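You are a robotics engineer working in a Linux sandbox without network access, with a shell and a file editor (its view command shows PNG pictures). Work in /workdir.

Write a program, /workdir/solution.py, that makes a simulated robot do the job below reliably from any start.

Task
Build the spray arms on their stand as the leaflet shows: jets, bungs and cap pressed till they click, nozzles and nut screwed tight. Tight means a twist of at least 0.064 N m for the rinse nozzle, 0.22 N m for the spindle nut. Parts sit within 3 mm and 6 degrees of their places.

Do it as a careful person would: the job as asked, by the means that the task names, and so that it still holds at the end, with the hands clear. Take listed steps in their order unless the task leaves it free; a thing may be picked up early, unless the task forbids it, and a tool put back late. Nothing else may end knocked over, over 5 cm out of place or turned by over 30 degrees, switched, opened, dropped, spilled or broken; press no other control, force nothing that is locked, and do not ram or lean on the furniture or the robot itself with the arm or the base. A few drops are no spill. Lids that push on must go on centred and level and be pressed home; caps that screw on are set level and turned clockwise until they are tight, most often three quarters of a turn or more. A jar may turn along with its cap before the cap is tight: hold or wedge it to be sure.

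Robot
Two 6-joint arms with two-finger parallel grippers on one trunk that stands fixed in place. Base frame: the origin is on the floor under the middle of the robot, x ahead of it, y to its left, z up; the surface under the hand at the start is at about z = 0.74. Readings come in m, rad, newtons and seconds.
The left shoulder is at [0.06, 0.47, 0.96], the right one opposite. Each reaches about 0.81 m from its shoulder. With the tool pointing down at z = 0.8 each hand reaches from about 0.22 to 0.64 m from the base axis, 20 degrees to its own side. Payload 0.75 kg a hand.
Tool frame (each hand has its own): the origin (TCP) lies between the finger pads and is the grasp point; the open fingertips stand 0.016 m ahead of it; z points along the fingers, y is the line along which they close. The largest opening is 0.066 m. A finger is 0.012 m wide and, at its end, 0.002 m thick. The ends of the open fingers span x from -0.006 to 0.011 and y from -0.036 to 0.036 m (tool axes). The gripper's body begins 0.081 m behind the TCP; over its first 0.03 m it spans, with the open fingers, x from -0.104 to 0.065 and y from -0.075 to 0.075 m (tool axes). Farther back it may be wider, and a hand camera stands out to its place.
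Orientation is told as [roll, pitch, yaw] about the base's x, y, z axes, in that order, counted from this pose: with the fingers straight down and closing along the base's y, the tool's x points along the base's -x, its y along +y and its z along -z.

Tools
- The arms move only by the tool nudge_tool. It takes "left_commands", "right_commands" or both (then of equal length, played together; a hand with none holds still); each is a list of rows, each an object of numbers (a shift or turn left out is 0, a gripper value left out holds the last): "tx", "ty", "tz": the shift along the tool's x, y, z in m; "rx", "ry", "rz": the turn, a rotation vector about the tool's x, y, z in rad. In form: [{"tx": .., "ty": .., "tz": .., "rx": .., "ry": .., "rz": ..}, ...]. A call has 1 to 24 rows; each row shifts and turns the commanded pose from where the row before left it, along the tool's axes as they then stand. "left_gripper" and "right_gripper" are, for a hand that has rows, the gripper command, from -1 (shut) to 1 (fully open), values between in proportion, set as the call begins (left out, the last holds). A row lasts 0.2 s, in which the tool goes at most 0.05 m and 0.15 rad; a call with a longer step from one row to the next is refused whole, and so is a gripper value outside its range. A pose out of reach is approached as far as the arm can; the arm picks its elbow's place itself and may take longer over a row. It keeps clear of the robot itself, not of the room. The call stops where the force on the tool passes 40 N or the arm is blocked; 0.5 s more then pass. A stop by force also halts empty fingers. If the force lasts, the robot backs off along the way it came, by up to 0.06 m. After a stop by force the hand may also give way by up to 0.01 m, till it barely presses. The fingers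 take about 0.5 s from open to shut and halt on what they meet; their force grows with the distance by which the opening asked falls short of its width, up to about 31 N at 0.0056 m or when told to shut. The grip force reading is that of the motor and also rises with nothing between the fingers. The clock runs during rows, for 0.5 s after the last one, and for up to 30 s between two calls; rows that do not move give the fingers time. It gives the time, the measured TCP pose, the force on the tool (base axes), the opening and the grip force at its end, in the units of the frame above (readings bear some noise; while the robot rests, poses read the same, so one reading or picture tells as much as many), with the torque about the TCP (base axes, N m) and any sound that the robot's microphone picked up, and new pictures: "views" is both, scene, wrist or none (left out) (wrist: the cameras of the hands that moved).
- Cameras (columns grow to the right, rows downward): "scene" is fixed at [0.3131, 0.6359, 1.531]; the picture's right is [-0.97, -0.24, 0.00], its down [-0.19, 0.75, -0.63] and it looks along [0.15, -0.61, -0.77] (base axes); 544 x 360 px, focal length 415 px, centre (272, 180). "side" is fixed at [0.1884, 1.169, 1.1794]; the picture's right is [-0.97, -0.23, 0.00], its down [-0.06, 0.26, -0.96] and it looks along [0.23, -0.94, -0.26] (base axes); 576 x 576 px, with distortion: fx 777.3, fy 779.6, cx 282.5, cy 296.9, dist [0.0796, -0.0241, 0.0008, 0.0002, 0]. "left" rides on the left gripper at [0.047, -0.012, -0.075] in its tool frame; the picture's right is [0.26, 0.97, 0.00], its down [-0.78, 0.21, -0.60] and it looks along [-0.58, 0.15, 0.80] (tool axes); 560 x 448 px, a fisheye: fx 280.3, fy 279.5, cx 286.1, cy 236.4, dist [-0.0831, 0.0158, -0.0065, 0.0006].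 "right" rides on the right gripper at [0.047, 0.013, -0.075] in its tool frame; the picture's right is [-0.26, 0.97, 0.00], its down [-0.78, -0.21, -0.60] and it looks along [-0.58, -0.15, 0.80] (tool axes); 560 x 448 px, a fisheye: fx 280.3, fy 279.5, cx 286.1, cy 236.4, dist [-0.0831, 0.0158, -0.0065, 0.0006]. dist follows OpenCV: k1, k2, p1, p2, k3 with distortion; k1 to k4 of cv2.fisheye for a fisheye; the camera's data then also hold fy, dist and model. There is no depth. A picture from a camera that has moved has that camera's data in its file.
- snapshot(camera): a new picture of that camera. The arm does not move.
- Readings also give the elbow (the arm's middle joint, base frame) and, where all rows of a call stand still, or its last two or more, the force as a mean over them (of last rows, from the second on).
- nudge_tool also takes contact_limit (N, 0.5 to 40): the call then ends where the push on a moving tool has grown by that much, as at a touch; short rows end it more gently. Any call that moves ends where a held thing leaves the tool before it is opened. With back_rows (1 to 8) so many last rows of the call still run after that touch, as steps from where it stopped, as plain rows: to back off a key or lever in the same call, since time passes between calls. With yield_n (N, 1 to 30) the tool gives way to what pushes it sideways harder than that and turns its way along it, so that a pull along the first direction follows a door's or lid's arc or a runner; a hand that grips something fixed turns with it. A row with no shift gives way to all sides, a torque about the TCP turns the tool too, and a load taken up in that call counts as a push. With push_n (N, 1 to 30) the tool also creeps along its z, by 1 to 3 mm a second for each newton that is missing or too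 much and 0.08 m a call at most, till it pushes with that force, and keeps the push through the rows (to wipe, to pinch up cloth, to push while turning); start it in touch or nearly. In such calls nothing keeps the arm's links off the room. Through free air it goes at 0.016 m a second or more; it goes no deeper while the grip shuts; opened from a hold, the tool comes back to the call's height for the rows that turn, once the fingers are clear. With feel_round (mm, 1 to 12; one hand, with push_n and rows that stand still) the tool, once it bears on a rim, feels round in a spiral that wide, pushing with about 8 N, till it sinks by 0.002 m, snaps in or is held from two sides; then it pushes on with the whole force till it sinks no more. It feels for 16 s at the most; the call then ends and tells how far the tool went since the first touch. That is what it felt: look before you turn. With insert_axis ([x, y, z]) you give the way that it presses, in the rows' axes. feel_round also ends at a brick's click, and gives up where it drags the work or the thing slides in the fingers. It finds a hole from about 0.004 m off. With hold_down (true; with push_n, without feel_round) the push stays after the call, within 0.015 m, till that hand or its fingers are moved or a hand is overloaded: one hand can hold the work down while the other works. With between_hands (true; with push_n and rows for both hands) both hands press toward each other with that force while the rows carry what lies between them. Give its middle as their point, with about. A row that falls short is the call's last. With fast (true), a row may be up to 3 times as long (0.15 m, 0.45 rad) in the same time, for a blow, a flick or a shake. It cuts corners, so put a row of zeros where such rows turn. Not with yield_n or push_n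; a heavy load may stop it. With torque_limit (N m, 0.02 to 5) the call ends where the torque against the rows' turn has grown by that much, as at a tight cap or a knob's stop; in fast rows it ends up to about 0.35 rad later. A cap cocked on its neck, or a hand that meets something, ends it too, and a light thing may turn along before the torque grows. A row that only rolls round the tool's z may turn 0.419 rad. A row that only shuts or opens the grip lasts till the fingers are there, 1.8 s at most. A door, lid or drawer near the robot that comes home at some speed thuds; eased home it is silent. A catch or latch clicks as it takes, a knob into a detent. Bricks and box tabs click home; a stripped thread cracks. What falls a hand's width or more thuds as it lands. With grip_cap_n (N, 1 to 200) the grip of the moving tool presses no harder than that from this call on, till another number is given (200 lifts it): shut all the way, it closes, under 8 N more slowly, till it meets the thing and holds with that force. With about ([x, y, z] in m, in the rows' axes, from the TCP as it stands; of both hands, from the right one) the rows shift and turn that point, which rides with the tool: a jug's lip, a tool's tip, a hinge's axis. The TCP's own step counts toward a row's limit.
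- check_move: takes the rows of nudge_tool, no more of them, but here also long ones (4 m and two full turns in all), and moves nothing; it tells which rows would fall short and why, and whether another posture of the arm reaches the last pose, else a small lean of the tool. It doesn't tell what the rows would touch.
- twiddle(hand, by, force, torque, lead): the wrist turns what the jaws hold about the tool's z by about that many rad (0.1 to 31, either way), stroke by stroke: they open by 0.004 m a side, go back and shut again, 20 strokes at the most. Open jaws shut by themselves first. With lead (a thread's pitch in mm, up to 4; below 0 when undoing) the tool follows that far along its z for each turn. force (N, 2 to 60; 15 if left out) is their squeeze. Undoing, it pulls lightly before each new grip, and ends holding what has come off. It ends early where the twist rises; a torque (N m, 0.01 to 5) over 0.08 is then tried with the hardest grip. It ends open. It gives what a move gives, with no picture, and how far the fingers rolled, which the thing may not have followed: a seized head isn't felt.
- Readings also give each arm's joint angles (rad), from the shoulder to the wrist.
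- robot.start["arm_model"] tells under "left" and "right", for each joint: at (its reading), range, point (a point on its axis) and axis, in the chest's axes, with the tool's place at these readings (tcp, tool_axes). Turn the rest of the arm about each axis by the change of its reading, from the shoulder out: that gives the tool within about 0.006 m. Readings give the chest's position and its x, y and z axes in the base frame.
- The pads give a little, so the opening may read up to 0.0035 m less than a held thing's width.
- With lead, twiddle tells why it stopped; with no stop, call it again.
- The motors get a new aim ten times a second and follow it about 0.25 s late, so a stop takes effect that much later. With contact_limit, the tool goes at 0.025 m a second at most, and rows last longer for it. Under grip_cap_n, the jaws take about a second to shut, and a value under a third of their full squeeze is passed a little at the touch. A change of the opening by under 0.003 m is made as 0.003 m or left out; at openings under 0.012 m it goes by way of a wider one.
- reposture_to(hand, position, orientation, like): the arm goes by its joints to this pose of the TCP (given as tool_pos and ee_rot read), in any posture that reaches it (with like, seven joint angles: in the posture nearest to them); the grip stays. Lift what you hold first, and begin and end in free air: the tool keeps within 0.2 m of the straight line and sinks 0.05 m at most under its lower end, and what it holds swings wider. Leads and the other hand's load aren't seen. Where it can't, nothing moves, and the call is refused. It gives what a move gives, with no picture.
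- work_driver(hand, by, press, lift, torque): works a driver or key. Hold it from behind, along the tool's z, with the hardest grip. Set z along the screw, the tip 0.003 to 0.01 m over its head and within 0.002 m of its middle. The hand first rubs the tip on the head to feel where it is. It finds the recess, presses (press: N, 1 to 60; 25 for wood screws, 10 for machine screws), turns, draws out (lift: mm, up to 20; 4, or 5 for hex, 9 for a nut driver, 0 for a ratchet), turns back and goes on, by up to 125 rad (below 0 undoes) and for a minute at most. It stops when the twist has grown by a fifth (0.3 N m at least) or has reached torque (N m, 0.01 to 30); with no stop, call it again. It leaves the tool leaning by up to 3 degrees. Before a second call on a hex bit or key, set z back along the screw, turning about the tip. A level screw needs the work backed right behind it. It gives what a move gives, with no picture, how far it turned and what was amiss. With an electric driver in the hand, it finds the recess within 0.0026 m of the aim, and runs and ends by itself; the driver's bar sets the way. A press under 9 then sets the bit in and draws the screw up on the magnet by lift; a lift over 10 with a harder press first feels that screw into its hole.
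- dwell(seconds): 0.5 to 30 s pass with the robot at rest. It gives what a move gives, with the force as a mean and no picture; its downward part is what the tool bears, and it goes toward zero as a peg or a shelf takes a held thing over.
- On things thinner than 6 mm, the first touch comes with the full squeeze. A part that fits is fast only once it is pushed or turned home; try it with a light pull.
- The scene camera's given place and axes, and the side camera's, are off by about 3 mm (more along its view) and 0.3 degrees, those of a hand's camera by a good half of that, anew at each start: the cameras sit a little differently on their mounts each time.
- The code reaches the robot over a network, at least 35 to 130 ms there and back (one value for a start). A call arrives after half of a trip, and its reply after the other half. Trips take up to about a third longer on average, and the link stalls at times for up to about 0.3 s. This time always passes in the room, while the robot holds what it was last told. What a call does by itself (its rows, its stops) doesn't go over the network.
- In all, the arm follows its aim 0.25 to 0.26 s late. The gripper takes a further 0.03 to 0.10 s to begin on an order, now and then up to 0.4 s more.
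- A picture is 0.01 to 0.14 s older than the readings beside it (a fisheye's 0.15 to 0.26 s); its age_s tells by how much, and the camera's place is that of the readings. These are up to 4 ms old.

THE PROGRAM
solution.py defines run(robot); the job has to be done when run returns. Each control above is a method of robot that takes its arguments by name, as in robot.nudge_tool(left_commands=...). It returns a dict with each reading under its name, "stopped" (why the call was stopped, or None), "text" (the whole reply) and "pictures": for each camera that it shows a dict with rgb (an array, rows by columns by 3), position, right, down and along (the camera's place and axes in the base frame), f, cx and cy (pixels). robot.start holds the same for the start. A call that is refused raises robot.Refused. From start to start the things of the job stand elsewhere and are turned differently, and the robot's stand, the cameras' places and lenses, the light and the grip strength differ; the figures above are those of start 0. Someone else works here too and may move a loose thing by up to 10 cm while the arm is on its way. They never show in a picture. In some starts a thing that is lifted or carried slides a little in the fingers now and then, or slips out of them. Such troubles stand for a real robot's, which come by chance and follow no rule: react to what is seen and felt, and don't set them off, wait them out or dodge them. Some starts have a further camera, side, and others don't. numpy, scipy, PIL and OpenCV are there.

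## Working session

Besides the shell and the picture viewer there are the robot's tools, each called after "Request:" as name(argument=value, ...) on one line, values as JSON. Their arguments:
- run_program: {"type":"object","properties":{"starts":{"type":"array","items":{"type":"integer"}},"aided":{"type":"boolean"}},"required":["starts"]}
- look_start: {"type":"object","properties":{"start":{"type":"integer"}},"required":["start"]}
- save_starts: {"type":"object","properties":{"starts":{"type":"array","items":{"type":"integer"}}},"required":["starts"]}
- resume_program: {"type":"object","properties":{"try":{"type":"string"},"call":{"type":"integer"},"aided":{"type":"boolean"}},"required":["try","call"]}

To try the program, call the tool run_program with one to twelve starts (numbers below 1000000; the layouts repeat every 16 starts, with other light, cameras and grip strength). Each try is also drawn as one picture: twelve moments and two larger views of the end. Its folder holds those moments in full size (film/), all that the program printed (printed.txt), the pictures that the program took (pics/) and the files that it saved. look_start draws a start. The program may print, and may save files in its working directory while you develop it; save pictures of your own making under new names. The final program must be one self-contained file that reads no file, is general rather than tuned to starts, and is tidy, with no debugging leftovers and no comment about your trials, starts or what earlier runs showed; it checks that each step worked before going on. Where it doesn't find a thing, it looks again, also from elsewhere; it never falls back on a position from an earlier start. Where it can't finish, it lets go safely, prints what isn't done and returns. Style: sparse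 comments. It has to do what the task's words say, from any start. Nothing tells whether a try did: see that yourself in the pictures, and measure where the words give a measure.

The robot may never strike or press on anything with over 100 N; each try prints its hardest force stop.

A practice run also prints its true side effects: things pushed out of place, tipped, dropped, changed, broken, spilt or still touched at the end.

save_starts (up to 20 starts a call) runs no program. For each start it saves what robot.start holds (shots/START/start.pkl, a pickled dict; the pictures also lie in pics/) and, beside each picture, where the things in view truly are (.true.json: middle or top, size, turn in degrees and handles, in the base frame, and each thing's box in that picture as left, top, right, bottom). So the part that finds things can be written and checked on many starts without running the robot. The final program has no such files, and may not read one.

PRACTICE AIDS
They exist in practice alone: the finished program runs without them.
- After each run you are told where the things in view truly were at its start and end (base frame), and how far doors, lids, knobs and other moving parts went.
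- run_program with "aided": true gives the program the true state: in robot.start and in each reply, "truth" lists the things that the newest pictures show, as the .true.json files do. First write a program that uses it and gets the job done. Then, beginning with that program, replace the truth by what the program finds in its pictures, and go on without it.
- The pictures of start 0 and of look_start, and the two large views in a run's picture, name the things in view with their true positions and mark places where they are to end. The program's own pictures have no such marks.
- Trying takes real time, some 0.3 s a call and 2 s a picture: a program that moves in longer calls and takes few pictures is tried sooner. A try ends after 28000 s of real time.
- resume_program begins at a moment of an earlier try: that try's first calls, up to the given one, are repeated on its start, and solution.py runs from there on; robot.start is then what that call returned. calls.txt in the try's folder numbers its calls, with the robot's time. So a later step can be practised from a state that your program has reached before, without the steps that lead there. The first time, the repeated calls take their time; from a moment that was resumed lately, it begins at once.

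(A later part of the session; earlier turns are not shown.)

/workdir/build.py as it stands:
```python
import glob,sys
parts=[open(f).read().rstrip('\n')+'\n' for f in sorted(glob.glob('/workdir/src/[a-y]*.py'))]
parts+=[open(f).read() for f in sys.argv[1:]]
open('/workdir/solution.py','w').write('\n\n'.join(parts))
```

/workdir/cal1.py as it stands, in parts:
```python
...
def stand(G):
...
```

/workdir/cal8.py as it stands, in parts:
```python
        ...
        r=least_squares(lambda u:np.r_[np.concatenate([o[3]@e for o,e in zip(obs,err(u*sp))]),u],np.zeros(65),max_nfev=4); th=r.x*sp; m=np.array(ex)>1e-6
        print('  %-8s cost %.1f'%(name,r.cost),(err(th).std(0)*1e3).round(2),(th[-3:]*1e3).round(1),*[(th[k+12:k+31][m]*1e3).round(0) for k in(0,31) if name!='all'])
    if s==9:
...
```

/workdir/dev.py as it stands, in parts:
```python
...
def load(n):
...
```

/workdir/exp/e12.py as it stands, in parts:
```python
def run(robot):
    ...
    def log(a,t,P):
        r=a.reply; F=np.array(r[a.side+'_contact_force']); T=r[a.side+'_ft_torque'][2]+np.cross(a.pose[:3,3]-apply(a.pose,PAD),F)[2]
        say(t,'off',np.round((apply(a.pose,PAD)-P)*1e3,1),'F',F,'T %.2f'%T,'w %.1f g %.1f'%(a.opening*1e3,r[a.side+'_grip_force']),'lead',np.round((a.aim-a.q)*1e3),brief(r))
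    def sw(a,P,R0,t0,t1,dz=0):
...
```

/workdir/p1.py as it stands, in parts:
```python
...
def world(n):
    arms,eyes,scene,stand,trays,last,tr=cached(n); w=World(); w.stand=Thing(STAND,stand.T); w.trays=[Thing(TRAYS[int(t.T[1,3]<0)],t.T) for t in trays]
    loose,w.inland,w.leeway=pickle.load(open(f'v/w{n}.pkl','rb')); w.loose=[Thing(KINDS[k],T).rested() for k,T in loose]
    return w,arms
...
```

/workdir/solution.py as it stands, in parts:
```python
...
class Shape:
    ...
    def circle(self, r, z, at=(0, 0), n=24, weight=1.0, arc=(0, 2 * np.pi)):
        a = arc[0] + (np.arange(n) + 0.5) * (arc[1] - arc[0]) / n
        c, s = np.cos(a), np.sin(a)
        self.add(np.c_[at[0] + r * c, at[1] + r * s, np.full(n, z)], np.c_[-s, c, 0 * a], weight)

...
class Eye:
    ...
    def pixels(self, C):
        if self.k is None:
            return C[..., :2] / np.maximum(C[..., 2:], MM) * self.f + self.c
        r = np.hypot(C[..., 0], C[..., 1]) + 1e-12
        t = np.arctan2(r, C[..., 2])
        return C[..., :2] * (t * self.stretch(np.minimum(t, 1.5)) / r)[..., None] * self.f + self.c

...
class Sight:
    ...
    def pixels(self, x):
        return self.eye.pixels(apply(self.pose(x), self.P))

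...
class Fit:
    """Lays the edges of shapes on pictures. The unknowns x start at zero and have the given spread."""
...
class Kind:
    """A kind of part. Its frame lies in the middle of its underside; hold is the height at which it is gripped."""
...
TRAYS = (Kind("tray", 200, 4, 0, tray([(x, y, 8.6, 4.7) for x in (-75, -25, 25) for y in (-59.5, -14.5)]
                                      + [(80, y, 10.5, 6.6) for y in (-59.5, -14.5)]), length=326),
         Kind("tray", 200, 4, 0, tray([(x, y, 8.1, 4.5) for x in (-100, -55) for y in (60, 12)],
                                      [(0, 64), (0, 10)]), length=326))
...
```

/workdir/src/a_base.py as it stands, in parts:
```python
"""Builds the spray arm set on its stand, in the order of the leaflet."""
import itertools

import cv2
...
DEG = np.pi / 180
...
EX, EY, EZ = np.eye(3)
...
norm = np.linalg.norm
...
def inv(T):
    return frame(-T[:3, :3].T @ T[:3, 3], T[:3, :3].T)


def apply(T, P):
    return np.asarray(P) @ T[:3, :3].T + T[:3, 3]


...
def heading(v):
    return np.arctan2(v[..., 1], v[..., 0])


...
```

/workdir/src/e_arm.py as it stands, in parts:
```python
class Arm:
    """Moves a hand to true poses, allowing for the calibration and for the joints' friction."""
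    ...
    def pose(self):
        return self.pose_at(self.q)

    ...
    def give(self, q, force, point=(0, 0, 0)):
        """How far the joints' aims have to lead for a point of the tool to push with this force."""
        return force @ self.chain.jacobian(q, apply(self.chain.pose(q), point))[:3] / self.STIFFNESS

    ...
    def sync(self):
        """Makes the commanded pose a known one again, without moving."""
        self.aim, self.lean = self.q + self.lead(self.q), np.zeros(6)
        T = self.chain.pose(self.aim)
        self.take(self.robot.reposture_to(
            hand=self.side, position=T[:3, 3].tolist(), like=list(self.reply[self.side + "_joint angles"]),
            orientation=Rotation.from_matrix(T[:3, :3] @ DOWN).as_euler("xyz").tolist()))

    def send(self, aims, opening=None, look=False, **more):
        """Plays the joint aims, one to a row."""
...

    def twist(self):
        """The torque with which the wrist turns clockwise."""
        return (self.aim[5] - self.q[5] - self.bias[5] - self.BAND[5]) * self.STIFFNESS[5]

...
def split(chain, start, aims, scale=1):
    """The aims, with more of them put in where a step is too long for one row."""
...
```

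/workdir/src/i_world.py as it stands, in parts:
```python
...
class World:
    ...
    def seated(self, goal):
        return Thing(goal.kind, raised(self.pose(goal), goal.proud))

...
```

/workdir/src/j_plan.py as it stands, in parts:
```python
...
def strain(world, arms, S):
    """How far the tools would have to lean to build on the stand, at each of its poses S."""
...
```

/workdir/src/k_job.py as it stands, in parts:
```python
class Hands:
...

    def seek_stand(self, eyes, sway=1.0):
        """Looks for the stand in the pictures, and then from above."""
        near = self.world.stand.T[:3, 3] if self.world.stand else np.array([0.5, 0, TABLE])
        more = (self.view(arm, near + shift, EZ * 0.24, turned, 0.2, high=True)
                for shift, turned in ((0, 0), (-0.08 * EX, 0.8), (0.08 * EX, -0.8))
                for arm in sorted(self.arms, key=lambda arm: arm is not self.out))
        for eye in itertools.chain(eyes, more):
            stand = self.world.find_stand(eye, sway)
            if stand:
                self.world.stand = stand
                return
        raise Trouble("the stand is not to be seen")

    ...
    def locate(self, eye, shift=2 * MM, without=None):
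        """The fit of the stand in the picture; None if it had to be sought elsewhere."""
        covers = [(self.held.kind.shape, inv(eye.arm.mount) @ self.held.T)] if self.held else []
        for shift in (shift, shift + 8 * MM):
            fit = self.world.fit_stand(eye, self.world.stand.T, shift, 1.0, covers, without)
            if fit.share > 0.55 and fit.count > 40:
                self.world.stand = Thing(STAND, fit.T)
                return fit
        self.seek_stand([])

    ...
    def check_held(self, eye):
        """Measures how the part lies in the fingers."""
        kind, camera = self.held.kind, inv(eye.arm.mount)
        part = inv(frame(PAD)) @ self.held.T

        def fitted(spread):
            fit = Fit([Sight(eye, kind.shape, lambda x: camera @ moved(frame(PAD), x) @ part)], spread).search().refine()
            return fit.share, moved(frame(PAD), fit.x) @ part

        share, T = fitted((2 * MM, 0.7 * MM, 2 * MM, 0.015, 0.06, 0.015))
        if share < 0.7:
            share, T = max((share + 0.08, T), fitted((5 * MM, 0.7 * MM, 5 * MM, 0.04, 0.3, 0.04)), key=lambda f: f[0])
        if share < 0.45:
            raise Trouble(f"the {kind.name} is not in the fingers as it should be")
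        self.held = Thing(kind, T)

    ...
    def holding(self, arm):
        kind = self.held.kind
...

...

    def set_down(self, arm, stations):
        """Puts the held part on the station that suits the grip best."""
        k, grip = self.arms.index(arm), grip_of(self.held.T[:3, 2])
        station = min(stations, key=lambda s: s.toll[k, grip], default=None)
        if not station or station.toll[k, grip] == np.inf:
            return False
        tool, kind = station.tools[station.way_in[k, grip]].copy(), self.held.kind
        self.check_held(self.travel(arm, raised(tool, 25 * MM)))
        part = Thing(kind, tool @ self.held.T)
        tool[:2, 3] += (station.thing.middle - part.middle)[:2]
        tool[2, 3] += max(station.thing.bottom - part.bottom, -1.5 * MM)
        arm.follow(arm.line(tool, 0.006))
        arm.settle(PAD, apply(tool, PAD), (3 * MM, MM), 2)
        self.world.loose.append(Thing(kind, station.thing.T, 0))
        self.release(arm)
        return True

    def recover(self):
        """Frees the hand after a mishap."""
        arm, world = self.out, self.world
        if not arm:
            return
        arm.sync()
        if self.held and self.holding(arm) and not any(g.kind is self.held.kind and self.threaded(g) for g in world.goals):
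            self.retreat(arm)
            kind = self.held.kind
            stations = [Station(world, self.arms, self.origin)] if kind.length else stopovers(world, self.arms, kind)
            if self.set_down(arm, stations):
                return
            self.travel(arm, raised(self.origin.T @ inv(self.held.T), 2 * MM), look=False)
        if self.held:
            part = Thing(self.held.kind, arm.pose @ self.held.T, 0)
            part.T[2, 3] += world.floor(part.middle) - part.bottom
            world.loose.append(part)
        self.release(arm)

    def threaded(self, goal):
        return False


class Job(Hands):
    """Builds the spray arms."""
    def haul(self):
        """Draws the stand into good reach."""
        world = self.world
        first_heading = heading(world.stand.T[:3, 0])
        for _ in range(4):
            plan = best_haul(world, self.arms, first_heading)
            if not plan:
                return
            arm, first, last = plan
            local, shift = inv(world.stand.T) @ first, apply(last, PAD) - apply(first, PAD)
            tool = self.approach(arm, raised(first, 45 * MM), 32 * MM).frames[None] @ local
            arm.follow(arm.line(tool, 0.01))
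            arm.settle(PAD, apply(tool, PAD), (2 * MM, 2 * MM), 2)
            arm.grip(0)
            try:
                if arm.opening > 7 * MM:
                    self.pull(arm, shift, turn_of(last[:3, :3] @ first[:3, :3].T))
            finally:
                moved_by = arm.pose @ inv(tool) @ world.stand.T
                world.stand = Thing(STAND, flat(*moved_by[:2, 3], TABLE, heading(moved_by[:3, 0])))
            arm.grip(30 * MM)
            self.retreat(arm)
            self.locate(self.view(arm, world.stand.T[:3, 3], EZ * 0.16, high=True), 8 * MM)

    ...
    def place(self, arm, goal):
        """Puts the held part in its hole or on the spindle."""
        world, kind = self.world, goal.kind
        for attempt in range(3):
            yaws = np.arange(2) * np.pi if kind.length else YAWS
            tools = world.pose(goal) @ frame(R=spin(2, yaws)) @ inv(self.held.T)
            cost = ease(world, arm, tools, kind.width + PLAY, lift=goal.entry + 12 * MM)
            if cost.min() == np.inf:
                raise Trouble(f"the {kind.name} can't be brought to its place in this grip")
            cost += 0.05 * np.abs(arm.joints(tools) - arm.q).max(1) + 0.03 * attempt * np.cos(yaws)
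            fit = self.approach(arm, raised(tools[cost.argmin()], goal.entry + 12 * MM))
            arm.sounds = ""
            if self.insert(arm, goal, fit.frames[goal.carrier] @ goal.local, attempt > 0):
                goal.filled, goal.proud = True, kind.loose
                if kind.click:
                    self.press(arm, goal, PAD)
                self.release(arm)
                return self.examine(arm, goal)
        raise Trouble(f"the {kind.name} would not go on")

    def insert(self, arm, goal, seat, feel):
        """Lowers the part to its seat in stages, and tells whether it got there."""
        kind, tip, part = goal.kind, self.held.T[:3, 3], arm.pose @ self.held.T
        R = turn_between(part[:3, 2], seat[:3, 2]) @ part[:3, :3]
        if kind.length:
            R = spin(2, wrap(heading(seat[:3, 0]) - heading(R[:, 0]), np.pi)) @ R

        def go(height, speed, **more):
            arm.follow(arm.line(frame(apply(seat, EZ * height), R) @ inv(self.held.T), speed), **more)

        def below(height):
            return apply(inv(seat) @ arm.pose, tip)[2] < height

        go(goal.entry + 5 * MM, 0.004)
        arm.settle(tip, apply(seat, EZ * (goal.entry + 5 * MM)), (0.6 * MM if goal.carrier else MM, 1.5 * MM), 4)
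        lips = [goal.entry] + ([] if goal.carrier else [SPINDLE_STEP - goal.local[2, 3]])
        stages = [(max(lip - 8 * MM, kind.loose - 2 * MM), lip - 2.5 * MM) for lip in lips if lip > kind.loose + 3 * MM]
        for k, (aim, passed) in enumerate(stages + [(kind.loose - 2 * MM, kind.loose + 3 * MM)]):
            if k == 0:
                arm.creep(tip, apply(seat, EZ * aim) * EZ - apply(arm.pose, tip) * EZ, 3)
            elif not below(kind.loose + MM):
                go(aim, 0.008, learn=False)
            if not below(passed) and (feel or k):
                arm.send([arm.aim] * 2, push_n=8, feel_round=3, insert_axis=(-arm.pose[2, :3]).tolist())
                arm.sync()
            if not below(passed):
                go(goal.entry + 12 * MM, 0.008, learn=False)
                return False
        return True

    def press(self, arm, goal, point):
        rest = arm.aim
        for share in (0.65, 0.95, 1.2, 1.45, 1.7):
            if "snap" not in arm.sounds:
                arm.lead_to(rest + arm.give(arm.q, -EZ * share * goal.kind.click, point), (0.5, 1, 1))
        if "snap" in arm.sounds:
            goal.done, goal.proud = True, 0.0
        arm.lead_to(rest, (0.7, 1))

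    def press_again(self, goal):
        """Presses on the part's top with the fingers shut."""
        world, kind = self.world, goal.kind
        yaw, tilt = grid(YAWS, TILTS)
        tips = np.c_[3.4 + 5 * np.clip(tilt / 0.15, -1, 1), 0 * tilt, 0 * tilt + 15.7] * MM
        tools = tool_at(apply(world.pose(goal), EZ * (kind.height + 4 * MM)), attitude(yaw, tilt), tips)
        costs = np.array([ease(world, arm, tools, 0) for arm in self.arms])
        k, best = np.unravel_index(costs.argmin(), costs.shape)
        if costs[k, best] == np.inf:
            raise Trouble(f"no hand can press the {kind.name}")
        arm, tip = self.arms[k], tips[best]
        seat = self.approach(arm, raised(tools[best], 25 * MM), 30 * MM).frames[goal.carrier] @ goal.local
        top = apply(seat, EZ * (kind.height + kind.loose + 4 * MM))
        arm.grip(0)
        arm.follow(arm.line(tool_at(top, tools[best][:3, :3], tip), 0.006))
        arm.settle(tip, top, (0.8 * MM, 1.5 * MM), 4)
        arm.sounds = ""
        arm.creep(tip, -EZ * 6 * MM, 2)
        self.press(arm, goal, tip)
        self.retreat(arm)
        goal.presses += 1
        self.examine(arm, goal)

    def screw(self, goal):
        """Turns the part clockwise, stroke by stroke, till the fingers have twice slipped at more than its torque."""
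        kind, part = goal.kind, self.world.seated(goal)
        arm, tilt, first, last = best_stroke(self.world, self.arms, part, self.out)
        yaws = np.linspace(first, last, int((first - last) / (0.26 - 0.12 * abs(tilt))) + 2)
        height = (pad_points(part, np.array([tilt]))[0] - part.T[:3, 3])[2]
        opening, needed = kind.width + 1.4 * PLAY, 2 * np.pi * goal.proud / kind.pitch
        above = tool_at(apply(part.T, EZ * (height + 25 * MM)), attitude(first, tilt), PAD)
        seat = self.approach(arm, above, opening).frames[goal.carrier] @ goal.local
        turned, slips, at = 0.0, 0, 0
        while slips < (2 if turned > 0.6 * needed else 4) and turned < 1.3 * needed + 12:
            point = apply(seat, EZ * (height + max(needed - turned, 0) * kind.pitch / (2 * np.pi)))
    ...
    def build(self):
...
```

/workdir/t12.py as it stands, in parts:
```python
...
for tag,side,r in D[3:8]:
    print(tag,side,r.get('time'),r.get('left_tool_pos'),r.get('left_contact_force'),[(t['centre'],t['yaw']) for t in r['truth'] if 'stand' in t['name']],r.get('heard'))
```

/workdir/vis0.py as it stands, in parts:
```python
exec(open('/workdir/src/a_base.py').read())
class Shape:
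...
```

```bash
cd /workdir && python3 - <<'E'
def sub(f,a,b):
    s=open(f).read(); assert a in s,(f,a); open(f,'w').write(s.replace(a,b,1))
f='src/k_job.py'
sub(f,"        if self.held and self.holding(arm) and not any(g.kind is self.held.kind and self.threaded(g) for g in world.goals):","        if self.held and self.holding(arm):")
sub(f,'''
    def threaded(self, goal):
        return False
''','')
sub(f,'''                arm.send([arm.aim] * 2, push_n=8, feel_round=3, insert_axis=(-arm.pose[2, :3]).tolist())
                arm.sync()
''','''                arm.feel_down()
''')
sub(f,"goal.filled, goal.proud = True, kind.loose\n","goal.filled, goal.proud, self.held = True, kind.loose, None\n")
sub(f,'''        for share in (0.65, 0.95, 1.2, 1.45, 1.7):
            if "snap" not in arm.sounds:
                arm.lead_to(rest + arm.give(arm.q, -EZ * share * goal.kind.click, point), (0.5, 1, 1))
        if "snap" in arm.sounds:
            goal.done, goal.proud = True, 0.0
        arm.lead_to(rest, (0.7, 1))
''','''        try:
            for share in (0.65, 0.95, 1.2, 1.45, 1.7):
                if "snap" not in arm.sounds:
                    arm.lead_to(rest + arm.give(arm.q, -EZ * share * goal.kind.click, point), (0.5, 1, 1))
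        finally:
            goal.done = "snap" in arm.sounds
            goal.proud *= not goal.done
        arm.lead_to(rest, (0.7, 1))
''')
sub(f,"        if share < 0.45:\n","        if share < 0.38:\n")
sub('src/e_arm.py','''    def twist(self):''','''    def feel_down(self):
        """Feels round for the opening under what is held."""
        with contextlib.suppress(Trouble):
            self.send([self.aim] * 2, push_n=8, feel_round=3, insert_axis=(-self.pose[2, :3]).tolist())
        self.sync()

    def twist(self):''')
sub('src/a_base.py','import itertools\n','import contextlib\nimport itertools\n')
E
cat > exp/dbg.py <<'E'
import pickle,time,sys,os,traceback,functools
np.set_printoptions(precision=1,suppress=True,linewidth=250)
class D: calls=0; depth=0; job=None; t=0; quiet=0; n=0; truth=[]; log=None; pic=0
def say(*a): print('  '*D.depth+' '.join(map(str,a)),file=D.log,flush=True)
def names():
    g=globals(); out={id(v):k for k,v in g.items() if isinstance(v,Kind) or (isinstance(v,type) and v.__module__==Kind.__module__)}
    out.update({id(t):'TRAYS[%d]'%i for i,t in enumerate(TRAYS)}); return out
class Pk(pickle.Pickler):
    def persistent_id(s,o):
        if o is D.robot: return 'D.robot'
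        if isinstance(o,dict) and 'rgb' in o: return 'None'
        return s.names.get(id(o))
class Un(pickle.Unpickler):
    def persistent_load(s,k): return eval(k)
def dump(o,f):
    with open(f,'wb') as h: p=Pk(h); p.names=names(); p.dump(o)
def tiltof(T): return round(np.arcsin(np.clip(-T[2,0],-1,1))/DEG)
def nice(v):
    if isinstance(v,Arm): return v.side[0].upper()
    if isinstance(v,Goal): return 'goal %s x%d z%d'%(v.kind.name,v.local[0,3]*1e3,v.local[2,3]*1e3)
    if isinstance(v,Thing): return '%s(%.0f,%.0f,%.0f t%.0f h%.0f tr%d)'%(v.kind.name,*v.middle*1e3,np.arccos(np.clip(v.T[2,2],-1,1))/DEG,heading(v.T[:3,2 if v.lying else 0])/DEG,v.trust)
    if isinstance(v,Station): return nice(v.thing)
    if isinstance(v,Kind): return v.name
    if isinstance(v,np.ndarray) and v.shape==(4,4): return '[%.0f,%.0f,%.0f y%.0f t%d]'%(*v[:3,3]*1e3,heading(v[:3,1])/DEG-90,tiltof(v))
    if isinstance(v,(list,tuple)): return '['+','.join(map(nice,v[:8]))+']' if len(v)<9 else '[%d]'%len(v)
    if isinstance(v,(Eye,Fit,World)): return ''
    if isinstance(v,np.ndarray): return str(v*1e3)
    if isinstance(v,float): return '%.3g'%v
    return str(v)
def traced(owner,name,after=None,quiet=False):
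    f=getattr(owner,name) if owner else globals()[name]
    @functools.wraps(f)
    def g(*a,**k):
        say('%s %s  @%d %.0fs'%(name,' '.join(nice(v) for v in a[bool(owner):]),D.calls,D.t)); D.depth+=1; D.quiet+=quiet
        try:
            r=f(*a,**k)
            if after: after(r,*a)
            return r
        except Exception as e:
            if not hasattr(e,'told'): e.told=1; say('!!',type(e).__name__,str(e)[:300])
            raise
        finally: D.depth-=1; D.quiet-=quiet
    if owner: setattr(owner,name,g)
    else: globals()[name]=g
def overlay(fit,name):
    eye=fit.sights[0].eye; pts=[]
    for g in fit.sights:
        if g.eye is eye and hasattr(g,'hit') and len(g.hit)==len(g.P) and len(g.P): pts+=list(zip(g.pixels(fit.x),g.hit))
    if not pts: return
    U=np.array([p[0] for p in pts]); lo=np.maximum(U.min(0)-25,0).astype(int); hi=np.minimum(U.max(0)+25,eye.size).astype(int); s=min(400/max(hi-lo),4)
    im=cv2.resize(eye.tone[lo[1]:hi[1],lo[0]:hi[0],::-1],None,fx=s,fy=s,interpolation=cv2.INTER_CUBIC)
    for uv,hit in pts: cv2.circle(im,tuple(np.round((uv-lo+.5)*s*4-2).astype(int).tolist()),4,(0,230,0) if hit else (0,0,255),-1,cv2.LINE_AA,2)
    cv2.imwrite(name,im)
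_refine=Fit.refine
def refine(s,*a):
    _refine(s,*a)
    if not D.quiet:
        f=sys._getframe(1); who=f.f_code.co_name
        if who in('fit_in','fitted'): who=f.f_back.f_code.co_name
        D.pic+=1; say('fit#%d %s %.2f %d'%(D.pic,who,s.share,s.count),s.x[:(9 if who=='fit_stand' else 6)]*1e3,(s.x[9:]*1e3 if who=='fit_stand' and len(s.x)>9 else ''))
        if s.share<.68 or who=='examine': overlay(s,'f%03d_%s.jpg'%(D.pic,who))
    return s
Fit.refine=refine
def spy(robot):
    class Spy:
        Refused=robot.Refused; start=robot.start
        def __getattr__(s,name):
            def call(**k):
                D.calls+=1; r=getattr(robot,name)(**k); D.t=r.get('time',D.t)
                if r.get('truth'): D.truth=r['truth']
                if r.get('heard') or r.get('stopped'): say('heard',r.get('heard'),'stopped',str(r.get('stopped'))[:160],'@%d'%D.calls)
                extra=[l for l in r['text'].split('\n') if 'short' in l or 'reach' in l]
                if extra: say('text',extra[0][:200])
                return r
            return call
    return Spy()
def truth_near(kind,p,r=.02):
    return [(np.round(np.array(t['centre'])*1e3,1).tolist(),t['tilt'],t['yaw']) for t in D.truth if kind.name.split()[0] in t['name'] and norm(np.array(t['centre'][:2])-p[:2])<r]
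def hand(a): r=a.reply; return 'w%.1f g%.0f F%s'%(a.opening*1e3,r[a.side+'_grip_force'],np.round(r[a.side+'_contact_force']))
_twist=Arm.twist
def twist(a):
    t=_twist(a); say('twist %.3f'%t,hand(a),(apply(a.pose,PAD)-D.point)*1e3); return t
Arm.twist=twist
_settle=Arm.settle
def settle(a,point,goal,*k):
    c=D.calls; first=(goal-apply(a.pose,point))*1e3; D.point=goal; m=_settle(a,point,goal,*k); say('settle',first,'->',m*1e3,D.calls-c); return m
Arm.settle=settle
_lead_to=Arm.lead_to
def lead_to(a,*k):
    p=apply(a.pose,PAD); _lead_to(a,*k); say('lead',(apply(a.pose,PAD)-p)*1e3,hand(a))
Arm.lead_to=lead_to
_grip=Arm.grip
def grip(a,o,*k,**kw): _grip(a,o,*k,**kw); say('grip %.1f'%(o*1e3),hand(a))
Arm.grip=grip
def parts(r,j,*a): say('stand',nice(j.world.stand),'trays',nice(j.world.trays)); say(' '.join(nice(t) for t in j.world.loose))
traced(Hands,'survey',parts,True); traced(Hands,'search',parts,True)
traced(Hands,'inspect',lambda r,j,p:say('->',nice(j.world.loose[-1:]),'lost' if p in j.world.phantoms else ''),True)
traced(Hands,'seek_stand',lambda r,j,*a:say('->',nice(j.world.stand)),True)
traced(Hands,'pick',lambda r,j,a,s,g:say('->',r,nice(a.pose),'cost %.1f'%s.cost[j.arms.index(a),g]))
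traced(Hands,'set_down'); traced(Hands,'recover')
traced(Job,'haul',lambda r,j:say('->',nice(j.world.stand),'strain %.1f'%strain(j.world,j.arms,j.world.stand.T))); traced(Job,'pull'); traced(Job,'place'); traced(Job,'press_again'); traced(Job,'screw'); traced(Arm,'feel_down')
traced(Job,'insert',lambda r,j,a,g,seat,f:say('->',r,apply(inv(seat)@a.pose,j.held.T[:3,3])*1e3,nice(a.pose),hand(a)))
traced(Job,'examine',lambda r,j,a,g:say('=> filled',g.filled,'done',g.done,'proud %.1f'%(g.proud*1e3),truth_near(g.kind,j.world.seated(g).middle)))
traced(None,'best_stroke',lambda r,*a:say('->',nice(r)))
traced(None,'best_haul',lambda r,*a:say('->',nice(r)))
_attempt=Job.attempt
def attempt(j,action,*a):
    D.n+=1; dump((j,D.calls,D.pic),'s%03d.pkl'%D.n); say('--- s%03d call %d t %.0f cpu %.0f'%(D.n,D.calls,D.t,time.process_time())); return _attempt(j,action,*a)
Job.attempt=attempt
RESUME=None
def run(robot):
    D.log=open('log.txt','w'); D.robot=spy(robot)
    try:
        if RESUME:
            job,D.calls,D.pic=Un(open('/workdir/runs/%s/s%03d.pkl'%RESUME,'rb')).load(); D.n=RESUME[1]-1
            job.survey=lambda:None
            if RESUME[1]>2: job.haul=lambda:None
            Job.survey,Job.haul=job.__dict__.pop('survey') and (lambda s:None),(lambda s:None) if job.__dict__.pop('haul',0) else Job.haul
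        else: job=Job(D.robot)
        job.build(); job.attempt(job.park)
        undone=[g.kind.name for g in job.world.goals if not g.done]; say('END',undone,D.t); print('undone',undone,'t %.0f'%D.t)
    except Exception:
        say(traceback.format_exc()); print(traceback.format_exc()[-600:])
E
python3 build.py exp/dbg.py && python3 -c "
import solution" && wc -l solution.py
```

```text
2151 solution.py
```

Request:
run_program(starts=[0,4,10], aided=true)

```text
start 0: the program ran to its end; ended at 914 s after 398 calls; force stops 0; side effects: sa jet0 on the floor; picture: runs/026_start0/film.png
truly, at the start (base frame, m): spindle stand middle [0.46, -0.044, 0.801], turned -90.0 degrees; wide wash arm middle [0.446, 0.291, 0.753], turned 0.0 degrees; narrow rinse arm middle [0.44, -0.387, 0.751], turned 0.0 degrees; bearing ring middle [0.44, -0.268, 0.755], turned 90.0 degrees; bearing ring middle [0.44, -0.322, 0.755], turned 90.0 degrees; spacer sleeve middle [0.366, -0.335, 0.754], turned 13.0 degrees; wash jet middle [0.333, 0.218, 0.751], turned -66.0 degrees; wash jet middle [0.371, 0.179, 0.756], turned 90.0 degrees; wash jet middle [0.4, 0.249, 0.751], turned -153.0 degrees; wash jet middle [0.421, 0.179, 0.756], turned 90.0 degrees; wash jet middle [0.45, 0.223, 0.751], turned -123.0 degrees; wash jet middle [0.471, 0.179, 0.756], turned 90.0 degrees; end bung middle [0.508, 0.24, 0.754], turned -103.0 degrees; end bung middle [0.524, 0.112, 0.75], turned 56.0 degrees; rinse nozzle middle [0.284, -0.188, 0.75], turned 81.0 degrees; rinse nozzle middle [0.385, -0.449, 0.749], turned -178.0 degrees
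truly, at the end (base frame, m): spindle stand middle [0.347, -0.003, 0.801], turned -101.0 degrees; wide wash arm middle [0.347, -0.004, 0.781], turned -101.0 degrees; narrow rinse arm middle [0.44, -0.387, 0.751], turned 0.0 degrees; bearing ring middle [0.346, -0.004, 0.768], turned 160.0 degrees; bearing ring middle [0.44, -0.322, 0.755], turned 90.0 degrees; spacer sleeve middle [0.366, -0.335, 0.754], turned 13.0 degrees; wash jet middle [0.671, 0.348, 0.008], turned -88.0 degrees; wash jet middle [0.36, 0.067, 0.793], turned 100.0 degrees; wash jet middle [0.302, 0.072, 0.755], turned 89.0 degrees; wash jet middle [0.366, 0.098, 0.793], turned 78.0 degrees; wash jet middle [0.45, 0.22, 0.752], turned -72.0 degrees; wash jet middle [0.354, 0.035, 0.793], turned 38.0 degrees; end bung middle [0.507, 0.24, 0.754], turned -103.0 degrees; end bung middle [0.524, 0.112, 0.75], turned 56.0 degrees; rinse nozzle middle [0.284, -0.188, 0.75], turned 81.0 degrees; rinse nozzle middle [0.385, -0.449, 0.749], turned -178.0 degrees
the right arm was stopped: stopped in row 3 (right hand): the arm was blocked; the commanded pose is now the measured one
row 1 steps farther than a row can; nothing moved
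row 1 steps farther than a row can; nothing moved
row 1 steps farther than a row can; nothing moved
row 1 steps farther than a row can; nothing moved
row 1 steps farther than a row can; nothing moved
row 1 steps farther than a row can; nothing moved
row 1 steps farther than a row can; nothing moved
row 1 steps farther than a row can; nothing moved
row 1 steps farther than a row can; nothing moved
row 1 steps farther than a row can; nothing moved
row 1 steps farther than a row can; nothing moved
row 1 steps farther than a row can; nothing moved
row 1 steps farther than a row can; nothing moved
row 1 steps farther than a row can; nothing moved
row 1 steps farther than a row can; nothing moved
row 1 steps farther than a row can; nothing moved
row 1 steps farther than a row can; nothing moved
row 1 steps farther than a row can; nothing moved
it found no way there; nothing moved
it found no way there; nothing moved
it found no way there; nothing moved
row 1 steps farther than a row can; nothing moved
row 1 steps farther than a row can; nothing moved
it found no way there; nothing moved
it found no way there; nothing moved
it found no way there; nothing moved
row 1 steps farther than a row can; nothing moved
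it found no way there; nothing moved
it found no way there; nothing moved
it found no way there; nothing moved
row 1 steps farther than a row can; nothing moved
it found no way there; nothing moved
it found no way there; nothing moved
it found no way there; nothing moved
undone ['jet', 'jet', 'jet', 'bung', 'bung', 'spacer', 'narrow arm', 'nozzle', 'nozzle', 'nozzle', 'nozzle', 'ring', 'nut', 'cap'] t 914

start 4: the program ran to its end; ended at 1950 s after 605 calls; force stops 0; side effects: none; picture: runs/026_start4/film.png
truly, at the start (base frame, m): spindle stand middle [0.48, -0.089, 0.801], turned 34.0 degrees; wide wash arm middle [0.442, 0.245, 0.753], turned 0.0 degrees; narrow rinse arm middle [0.44, -0.437, 0.751], turned 0.0 degrees; bearing ring middle [0.44, -0.318, 0.755], turned 90.0 degrees; bearing ring middle [0.44, -0.372, 0.755], turned 90.0 degrees; spacer sleeve middle [0.5, -0.318, 0.754], turned 90.0 degrees; wash jet middle [0.44, 0.194, 0.751], turned 95.0 degrees; wash jet middle [0.367, 0.133, 0.756], turned 90.0 degrees; wash jet middle [0.336, 0.201, 0.751], turned 53.0 degrees; wash jet middle [0.417, 0.133, 0.756], turned 90.0 degrees; wash jet middle [0.491, 0.191, 0.751], turned 137.0 degrees; wash jet middle [0.467, 0.133, 0.756], turned 90.0 degrees; end bung middle [0.416, 0.282, 0.754], turned -81.0 degrees; end bung middle [0.522, 0.133, 0.756], turned 90.0 degrees; rinse nozzle middle [0.395, -0.336, 0.754], turned 169.0 degrees; rinse nozzle middle [0.368, -0.264, 0.75], turned 175.0 degrees
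truly, at the end (base frame, m): spindle stand middle [0.353, -0.053, 0.801], turned 8.0 degrees; wide wash arm middle [0.353, -0.053, 0.781], turned -172.0 degrees; narrow rinse arm middle [0.44, -0.437, 0.751], turned 0.0 degrees; bearing ring middle [0.44, -0.318, 0.755], turned 90.0 degrees; bearing ring middle [0.353, -0.053, 0.768], turned 160.0 degrees; spacer sleeve middle [0.5, -0.318, 0.754], turned 90.0 degrees; wash jet middle [0.456, -0.039, 0.793], turned 110.0 degrees; wash jet middle [0.25, -0.067, 0.793], turned 57.0 degrees; wash jet middle [0.425, -0.043, 0.793], turned 103.0 degrees; wash jet middle [0.282, -0.063, 0.793], turned 57.0 degrees; wash jet middle [0.393, -0.048, 0.793], turned -16.0 degrees; wash jet middle [0.314, -0.059, 0.793], turned 108.0 degrees; end bung middle [0.219, -0.072, 0.793], turned -112.0 degrees; end bung middle [0.49, -0.036, 0.798], turned 80.0 degrees; rinse nozzle middle [0.395, -0.336, 0.754], turned 169.0 degrees; rinse nozzle middle [0.368, -0.264, 0.75], turned 175.0 degrees
row 1 steps farther than a row can; nothing moved
undone ['bung', 'spacer', 'narrow arm', 'nozzle', 'nozzle', 'nozzle', 'nozzle', 'ring', 'nut', 'cap'] t 1950

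start 10: the program ran to its end; ended at 1569 s after 830 calls; force stops 0; side effects: none; picture: runs/026_start10/film.png
truly, at the start (base frame, m): spindle stand middle [0.582, -0.014, 0.801], turned -89.0 degrees; wide wash arm middle [0.54, 0.332, 0.753], turned 0.0 degrees; narrow rinse arm middle [0.532, -0.342, 0.751], turned 0.0 degrees; bearing ring middle [0.533, -0.223, 0.755], turned 90.0 degrees; bearing ring middle [0.533, -0.277, 0.755], turned 90.0 degrees; spacer sleeve middle [0.567, -0.156, 0.75], turned 136.0 degrees; wash jet middle [0.448, 0.293, 0.751], turned -49.0 degrees; wash jet middle [0.465, 0.22, 0.756], turned 90.0 degrees; wash jet middle [0.515, 0.265, 0.756], turned 90.0 degrees; wash jet middle [0.515, 0.22, 0.756], turned 90.0 degrees; wash jet middle [0.596, 0.263, 0.751], turned -57.0 degrees; wash jet middle [0.565, 0.22, 0.756], turned 90.0 degrees; end bung middle [0.514, 0.392, 0.75], turned -110.0 degrees; end bung middle [0.653, 0.135, 0.75], turned -57.0 degrees; rinse nozzle middle [0.485, -0.247, 0.754], turned -32.0 degrees; rinse nozzle middle [0.475, -0.408, 0.749], turned 9.0 degrees
truly, at the end (base frame, m): spindle stand middle [0.486, -0.022, 0.801], turned -93.0 degrees; wide wash arm middle [0.486, -0.022, 0.781], turned -93.0 degrees; narrow rinse arm middle [0.487, -0.022, 0.817], turned 178.0 degrees; bearing ring middle [0.486, -0.021, 0.768], turned 86.0 degrees; bearing ring middle [0.486, -0.021, 0.828], turned 47.0 degrees; spacer sleeve middle [0.486, -0.022, 0.8], turned 143.0 degrees; wash jet middle [0.481, -0.125, 0.793], turned -114.0 degrees; wash jet middle [0.491, 0.082, 0.793], turned 66.0 degrees; wash jet middle [0.489, 0.05, 0.793], turned 46.0 degrees; wash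 jet middle [0.488, 0.018, 0.793], turned 63.0 degrees; wash jet middle [0.484, -0.061, 0.793], turned 132.0 degrees; wash jet middle [0.482, -0.093, 0.793], turned 36.0 degrees; end bung middle [0.492, 0.114, 0.793], turned -101.0 degrees; end bung middle [0.479, -0.157, 0.793], turned -151.0 degrees; rinse nozzle middle [0.429, -0.02, 0.828], turned -24.0 degrees; rinse nozzle middle [0.545, -0.024, 0.828], turned -171.0 degrees
the right arm was stopped: stopped in row 3 (right hand): the arm was blocked; the commanded pose is now the measured one
the right arm was stopped: stopped in row 3 (right hand): the arm was blocked; the commanded pose is now the measured one
the right arm was stopped: stopped in row 3 (right hand): the arm was blocked; the commanded pose is now the measured one
undone [] t 1569
```

```bash
cd /workdir; wc -l runs/026*/log.txt; head -150 runs/026_start10/log.txt | cut -c1-190
```

```text
   503 runs/026_start0/log.txt
   862 runs/026_start10/log.txt
   392 runs/026_start4/log.txt
  1757 total
--- s001 call 0 t 0 cpu 1
survey   @0 0s
  stand stand(583,-19,743 t0 h90 tr1) trays [tray(530,-289,742 t0 h-1 tr1),tray(543,276,742 t0 h-1 tr1)]
  wide arm(545,329,751 t0 h-1 tr1) narrow arm(529,-347,748 t0 h-1 tr1) jet(453,290,750 t90 h159 tr1) jet(520,262,754 t0 h-0 tr1) jet(469,217,754 t0 h0 tr1) jet(600,259,749 t90 h144 tr1) jet(
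--- s002 call 24 t 80 cpu 41
haul   @24 80s
  best_haul  [L,R] 1.57  @24 80s
    -> [R,[494,-19,808 y90 t20],[338,5,808 y86 t20]]
  fit#1 fit_stand 0.84 345 [ 0.2 -0.3  0.2 -2.  -2.5  0.   0.3  0.2 -1.9] 
  settle [1.9 0.9 2.1] -> [-0.3 -0.  -1. ] 2
  grip 0.0 w11.9 g32 F[-0.  0. -1.]
  pull R [-156.   24.    0.] [ -0.   -0.  -62.6]  @29 120s
    lead [-10.4  -3.1   0.4] w12.2 g32 F[20.  8.  1.]
    lead [-11.3  -1.6   0.4] w12.2 g32 F[18.  3.  1.]
    lead [-11.    0.    0.4] w11.9 g32 F[19.  3. -1.]
    heard None stopped stopped in row 3 (right hand): the arm was blocked; the commanded pose is now the measured one @33
    !! Trouble the right arm was stopped: stopped in row 3 (right hand): the arm was blocked; the commanded pose is now the measured one
recover   @33 125s
  grip 21.4 w21.8 g0 F[ 1.  2. -0.]
--- s003 call 36 t 128 cpu 42
haul   @36 128s
  best_haul  [L,R] 1.54  @36 128s
    -> [R,[448,-21,808 y88 t10],[341,3,808 y85 t10]]
  fit#2 fit_stand 0.85 397 [ 0.1 -0.3  0.4 -2.7 -1.7 -2.6  0.3  0.1  4.6] 
  settle [ 0.5 -0.4  0.5] -> [ 0.5 -0.4  0.5] 0
  grip 0.0 w11.9 g32 F[-2. -2.  3.]
  pull R [-108.   24.    0.] [ -0.    0.  -58.4]  @39 134s
    lead [-6.  -1.   0.7] w11.9 g32 F[18.  3.  2.]
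    lead [-10.5  -0.4   0.2] w11.9 g32 F[18.  2.  2.]
    lead [-8.2  0.7  0.4] w11.9 g32 F[19.  0. -1.]
    heard None stopped stopped in row 3 (right hand): the arm was blocked; the commanded pose is now the measured one @43
    !! Trouble the right arm was stopped: stopped in row 3 (right hand): the arm was blocked; the commanded pose is now the measured one
recover   @43 139s
  grip 21.4 w21.8 g0 F[ 2.  3. -0.]
--- s004 call 46 t 142 cpu 43
haul   @46 142s
  best_haul  [L,R] 1.53  @46 142s
    -> [R,[416,-20,807 y87 t5],[344,4,807 y84 t5]]
  fit#3 fit_stand 0.85 421 [-0.1  0.   0.4 -4.5 -1.6 -1.7 -0.  -0.1  4.1] 
  settle [ 0.5 -0.3  0.3] -> [ 0.5 -0.3  0.3] 0
  grip 0.0 w11.9 g32 F[-2. -2.  4.]
  pull R [-72.  24.   0.] [  0.  -0. -61.]  @49 148s
    lead [-3.   0.3  0.5] w11.9 g32 F[18.  7. -3.]
    lead [-8.9  1.2  0.4] w11.9 g32 F[18. -0. -2.]
    heard None stopped stopped in row 3 (right hand): the arm was blocked; the commanded pose is now the measured one @52
    !! Trouble the right arm was stopped: stopped in row 3 (right hand): the arm was blocked; the commanded pose is now the measured one
recover   @52 152s
  grip 21.4 w21.8 g0 F[ 1.  2. -0.]
--- s005 call 55 t 155 cpu 44
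pick R ring(532,-228,752 t0 h0 tr1) 4  @55 155s
  fit#4 pick 0.97 72 [-0.9  0.1 -0.8  2.5  1.8 -0. ] 
  settle [0.7 0.2 0.6] -> [0.7 0.2 0.6] 0
  grip 25.0 w30.3 g31 F[2. 0. 5.]
  fit#5 check_held 0.83 43 [-1.4 -0.3 -0.4  1.8 11.8 -0.6] 
  -> True [531,-227,796 y70 t21] cost 0.4
place R goal ring x0 z24  @59 165s
  fit#6 check_held 0.83 43 [ 0.1  0.  -0.1 -0.3  2.7  0.1] 
  fit#7 fit_stand 0.85 394 [-0.2 -0.2  0.7 -1.9 -0.1 -0.7  0.2 -0.2  1.8] 
  insert R goal ring x0 z24 [487,-25,763 y87 t0] False  @60 170s
    settle [0.3 0.1 0.6] -> [0.3 0.1 0.6] 0
    -> True [ 0.6 -0.3 -0.3] [486,-27,781 y67 t21] w30.3 g32 F[0. 1. 3.]
  grip 39.8 w40.5 g0 F[0. 0. 3.]
  examine R goal ring x0 z24  @66 179s
    fit#8 fit_stand 0.82 377 [ 0.1 -0.2 -0.  -2.3  0.4 -0.9  0.2  0.1  1.4] 
    fit#9 examine 0.86 36 [ -0.1  -0.2  -1.6   3.9 -11.5   0. ] 
    => filled True done True proud 0.0 [([486.0, -22.0, 768.0], 0, 86.0)]
--- s006 call 67 t 181 cpu 46
pick L wide arm(545,329,751 t0 h-1 tr1) 6  @67 181s
  fit#10 pick 0.99 175 [-1.4 -1.7  0.5  2.6  0.5 -6.5] 
  settle [ 0.2 -2.1  0.1] -> [-0.3 -0.7  0.9] 1
  grip 25.0 w32.0 g32 F[-4.  2.  4.]
  fit#11 check_held 0.93 164 [ 0.6  0.1 -0.   2.   0.4  0.2] 
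  -> True [543,327,795 y-1 t31] cost 1.7
place L goal wide arm x0 z32  @73 195s
  fit#12 check_held 0.90 158 [ 0.1 -0.  -0.   6.1  0.6 -3.2] 
  fit#13 fit_stand 0.88 153 [ 0.2  0.7  0.5 -2.8  3.4 -2.  -0.7  0.1  5.1] 
  insert L goal wide arm x0 z32 [487,-26,771 y87 t0] False  @75 202s
    settle [-0.9 -0.6  0.5] -> [-0.5 -0.   1.4] 1
    feel_down   @79 208s
      heard None stopped stopped in row 2 (left hand): it sank and bears again, or is held from two sides; the commanded pose is now the measured one @80
    -> True [-1.1  0.4 -1.3] [486,-24,790 y-93 t32] w32.0 g32 F[-4.  3. -1.]
  grip 41.5 w41.8 g0 F[-1.  0. -1.]
  examine L goal wide arm x0 z32  @83 217s
    fit#14 fit_stand 0.54 274 [ 0.1 -0.3  0.5  1.1  2.4  1.3  0.3  0.1 -2.5] 
    fit#15 fit_stand 0.53 271 [ 0.  -0.   0.4  1.   2.2  0.1  0.5  0.3 -3.7] 
    seek_stand []  @84 220s
      -> stand(488,-27,743 t0 h87 tr1)
    fit#16 fit_stand 0.70 401 [ 0.7 -0.6  0.1  1.8  0.  -0.2  0.6  0.8 -2.5] 
    fit#17 examine 1.00 133 [-0.3  0.  -0.9 -8.2 -2.9  6.1] 
    => filled True done True proud 0.0 [([486.0, -22.0, 781.0], 0, -92.0)]
--- s007 call 86 t 229 cpu 51
pick L jet(469,217,754 t0 h0 tr1) 1  @86 229s
  fit#18 pick 0.96 68 [ -0.6  -0.3   0.1 -11.9 -17.3   0. ] 
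  settle [-0.6 -0.4 -1.4] -> [0.8 0.  0.2] 4
  grip 8.0 w13.9 g20 F[-1.  2.  2.]
  fit#19 check_held 0.80 33 [  0.6  -0.2  -0.8  -5.3 -15.4   0.5] 
  -> True [469,215,800 y-20 t5] cost 0.1
place L goal jet x104 z10  @94 245s
  fit#20 check_held 0.83 34 [ 0.4 -0.  -0.4 -3.4 12.9  0.3] 
  fit#21 fit_stand 0.75 275 [ 0.6  0.1  1.3 -0.4  1.6  0.4 -0.2  0.6  2. ] [ 0.1 -0.2 -0.2  1.6]
  insert L goal jet x104 z10 [492,77,781 y87 t0] False  @95 248s
    settle [ 0.4  0.1 -0.5] -> [ 0.4  0.1 -0.5] 0
    -> True [-0.6 -0.5  0.6] [495,75,808 y-44 t5] w13.9 g19 F[-7.  6.  3.]
  heard snap stopped None @98
  lead [ 0.   0.6 -1.4] w13.6 g32 F[-1. -0. 19.]
  lead [ 0.1 -0.2  0. ] w13.6 g31 F[0. 1. 8.]
  grip 23.1 w23.5 g0 F[ 2. -2.  1.]
  examine L goal jet x104 z10  @101 256s
    fit#22 fit_stand 0.87 380 [ 0.1  0.1  0.   0.2 -0.6  1.3 -0.1  0.1 -1.9] [ 0.2  0.1 -1.  -3.1]
    fit#23 examine 0.97 57 [ 0.  -0.   0.2 -1.1 -1.3 -0. ] 
    => filled True done True proud 0.0 [([491.0, 81.0, 793.0], 0, 66.0)]
--- s008 call 102 t 258 cpu 55
pick L jet(520,262,754 t0 h-0 tr1) 2  @102 258s
  fit#24 pick 0.96 68 [-1.4 -0.4 -0.1 -8.5 -8.8 -0. ] 
  settle [ 0.  -0.6 -0.6] -> [ 0.  -0.6 -0.6] 0
  grip 8.0 w13.6 g32 F[0. 1. 5.]
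  fit#25 check_held 0.95 41 [ 0.3 -0.  -1.4  1.5  0.3 -0.3] 
  -> True [519,262,801 y0 t10] cost 0.2
place L goal jet x72 z10  @106 270s
  fit#26 check_held 0.91 40 [-0.4  0.1  1.   1.3  8.6 -0.2] 
  fit#27 fit_stand 0.83 422 [ 0.3  0.1  0.3 -3.4  2.6 -0.3 -0.1  0.3  2. ] [-0.1 -0.2 -1.2 -3.9]
  insert L goal jet x72 z10 [491,45,781 y87 t0] False  @107 274s
    settle [ 0.8 -0.9  4.6] -> [-0.2  0.5 -0.2] 3
    -> True [0.4 0.9 0.6] [491,45,809 y-43 t10] w13.6 g32 F[-4.  4.  1.]
  heard snap stopped None @113
  lead [ 0.5 -0.3 -1.5] w13.6 g32 F[-3.  3. 15.]
  lead [-0.  -0.2  0.4] w13.6 g32 F[-6.  5.  0.]
  grip 23.1 w23.5 g0 F[ 0. -1.  1.]
  examine L goal jet x72 z10  @116 284s
    fit#28 fit_stand 0.87 477 [-0.1 -0.  -0.3 -0.5 -0.9  0.2  0.  -0.1 -0.9] [ 0.1  0.2 -1.2  0.1]
    fit#29 examine 0.93 55 [ 0.  -0.   0.1 -2.7  1.3  0. ] 
    => filled True done True proud 0.0 [([489.0, 50.0, 793.0], 0, 46.0)]
--- s009 call 117 t 287 cpu 60
pick L jet(519,216,754 t0 h0 tr1) 3  @117 287s
  fit#30 pick 0.97 69 [ -1.8   0.5   0.1 -10.8  -5.1   0. ] 
  settle [ 0.1 -0.3 -1.6] -> [-0.  -0.1  0.6] 2
  grip 8.0 w13.6 g21 F[-0. -0.  0.]
  fit#31 check_held 0.96 47 [ 0.9 -0.  -0.4 -0.7  6.6  0.2] 
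  -> True [517,216,802 y-20 t15] cost 0.3
place L goal jet x40 z10  @123 299s
  fit#32 check_held 0.83 41 [ 0.2 -0.  -0.5  0.3 -2.9 -0.1] 
  fit#33 fit_stand 0.87 475 [ 0.1 -0.   0.5 -0.8  1.9  0.2  0.   0.1 -0.3] [-0.  -0.1 -1.   3.1]
  insert L goal jet x40 z10 [489,14,781 y87 t0] False  @124 303s
    settle [ 0.5  0.4 -0.6] -> [-0.7 -0.1 -1.2] 4
    -> False [-0.9 -0.3 19.5] [490,12,827 y-43 t15] w13.6 g21 F[ 0. -2. -2.]
  fit#34 check_held 0.94 46 [-0.1  0.   0.3  1.2  6.9 -0.3] 
  fit#35 fit_stand 0.86 471 [ 0.1 -0.1  0.5 -1.3  2.   0.1  0.1  0.1 -0.1] [-0.2 -0.3 -0.9 -1.2]
  insert L goal jet x40 z10 [489,14,781 y87 t0] True  @132 312s
    settle [-0.3 -0.2  1.4] -> [-0.3 -0.2  1.4] 0
    feel_down   @134 315s
```

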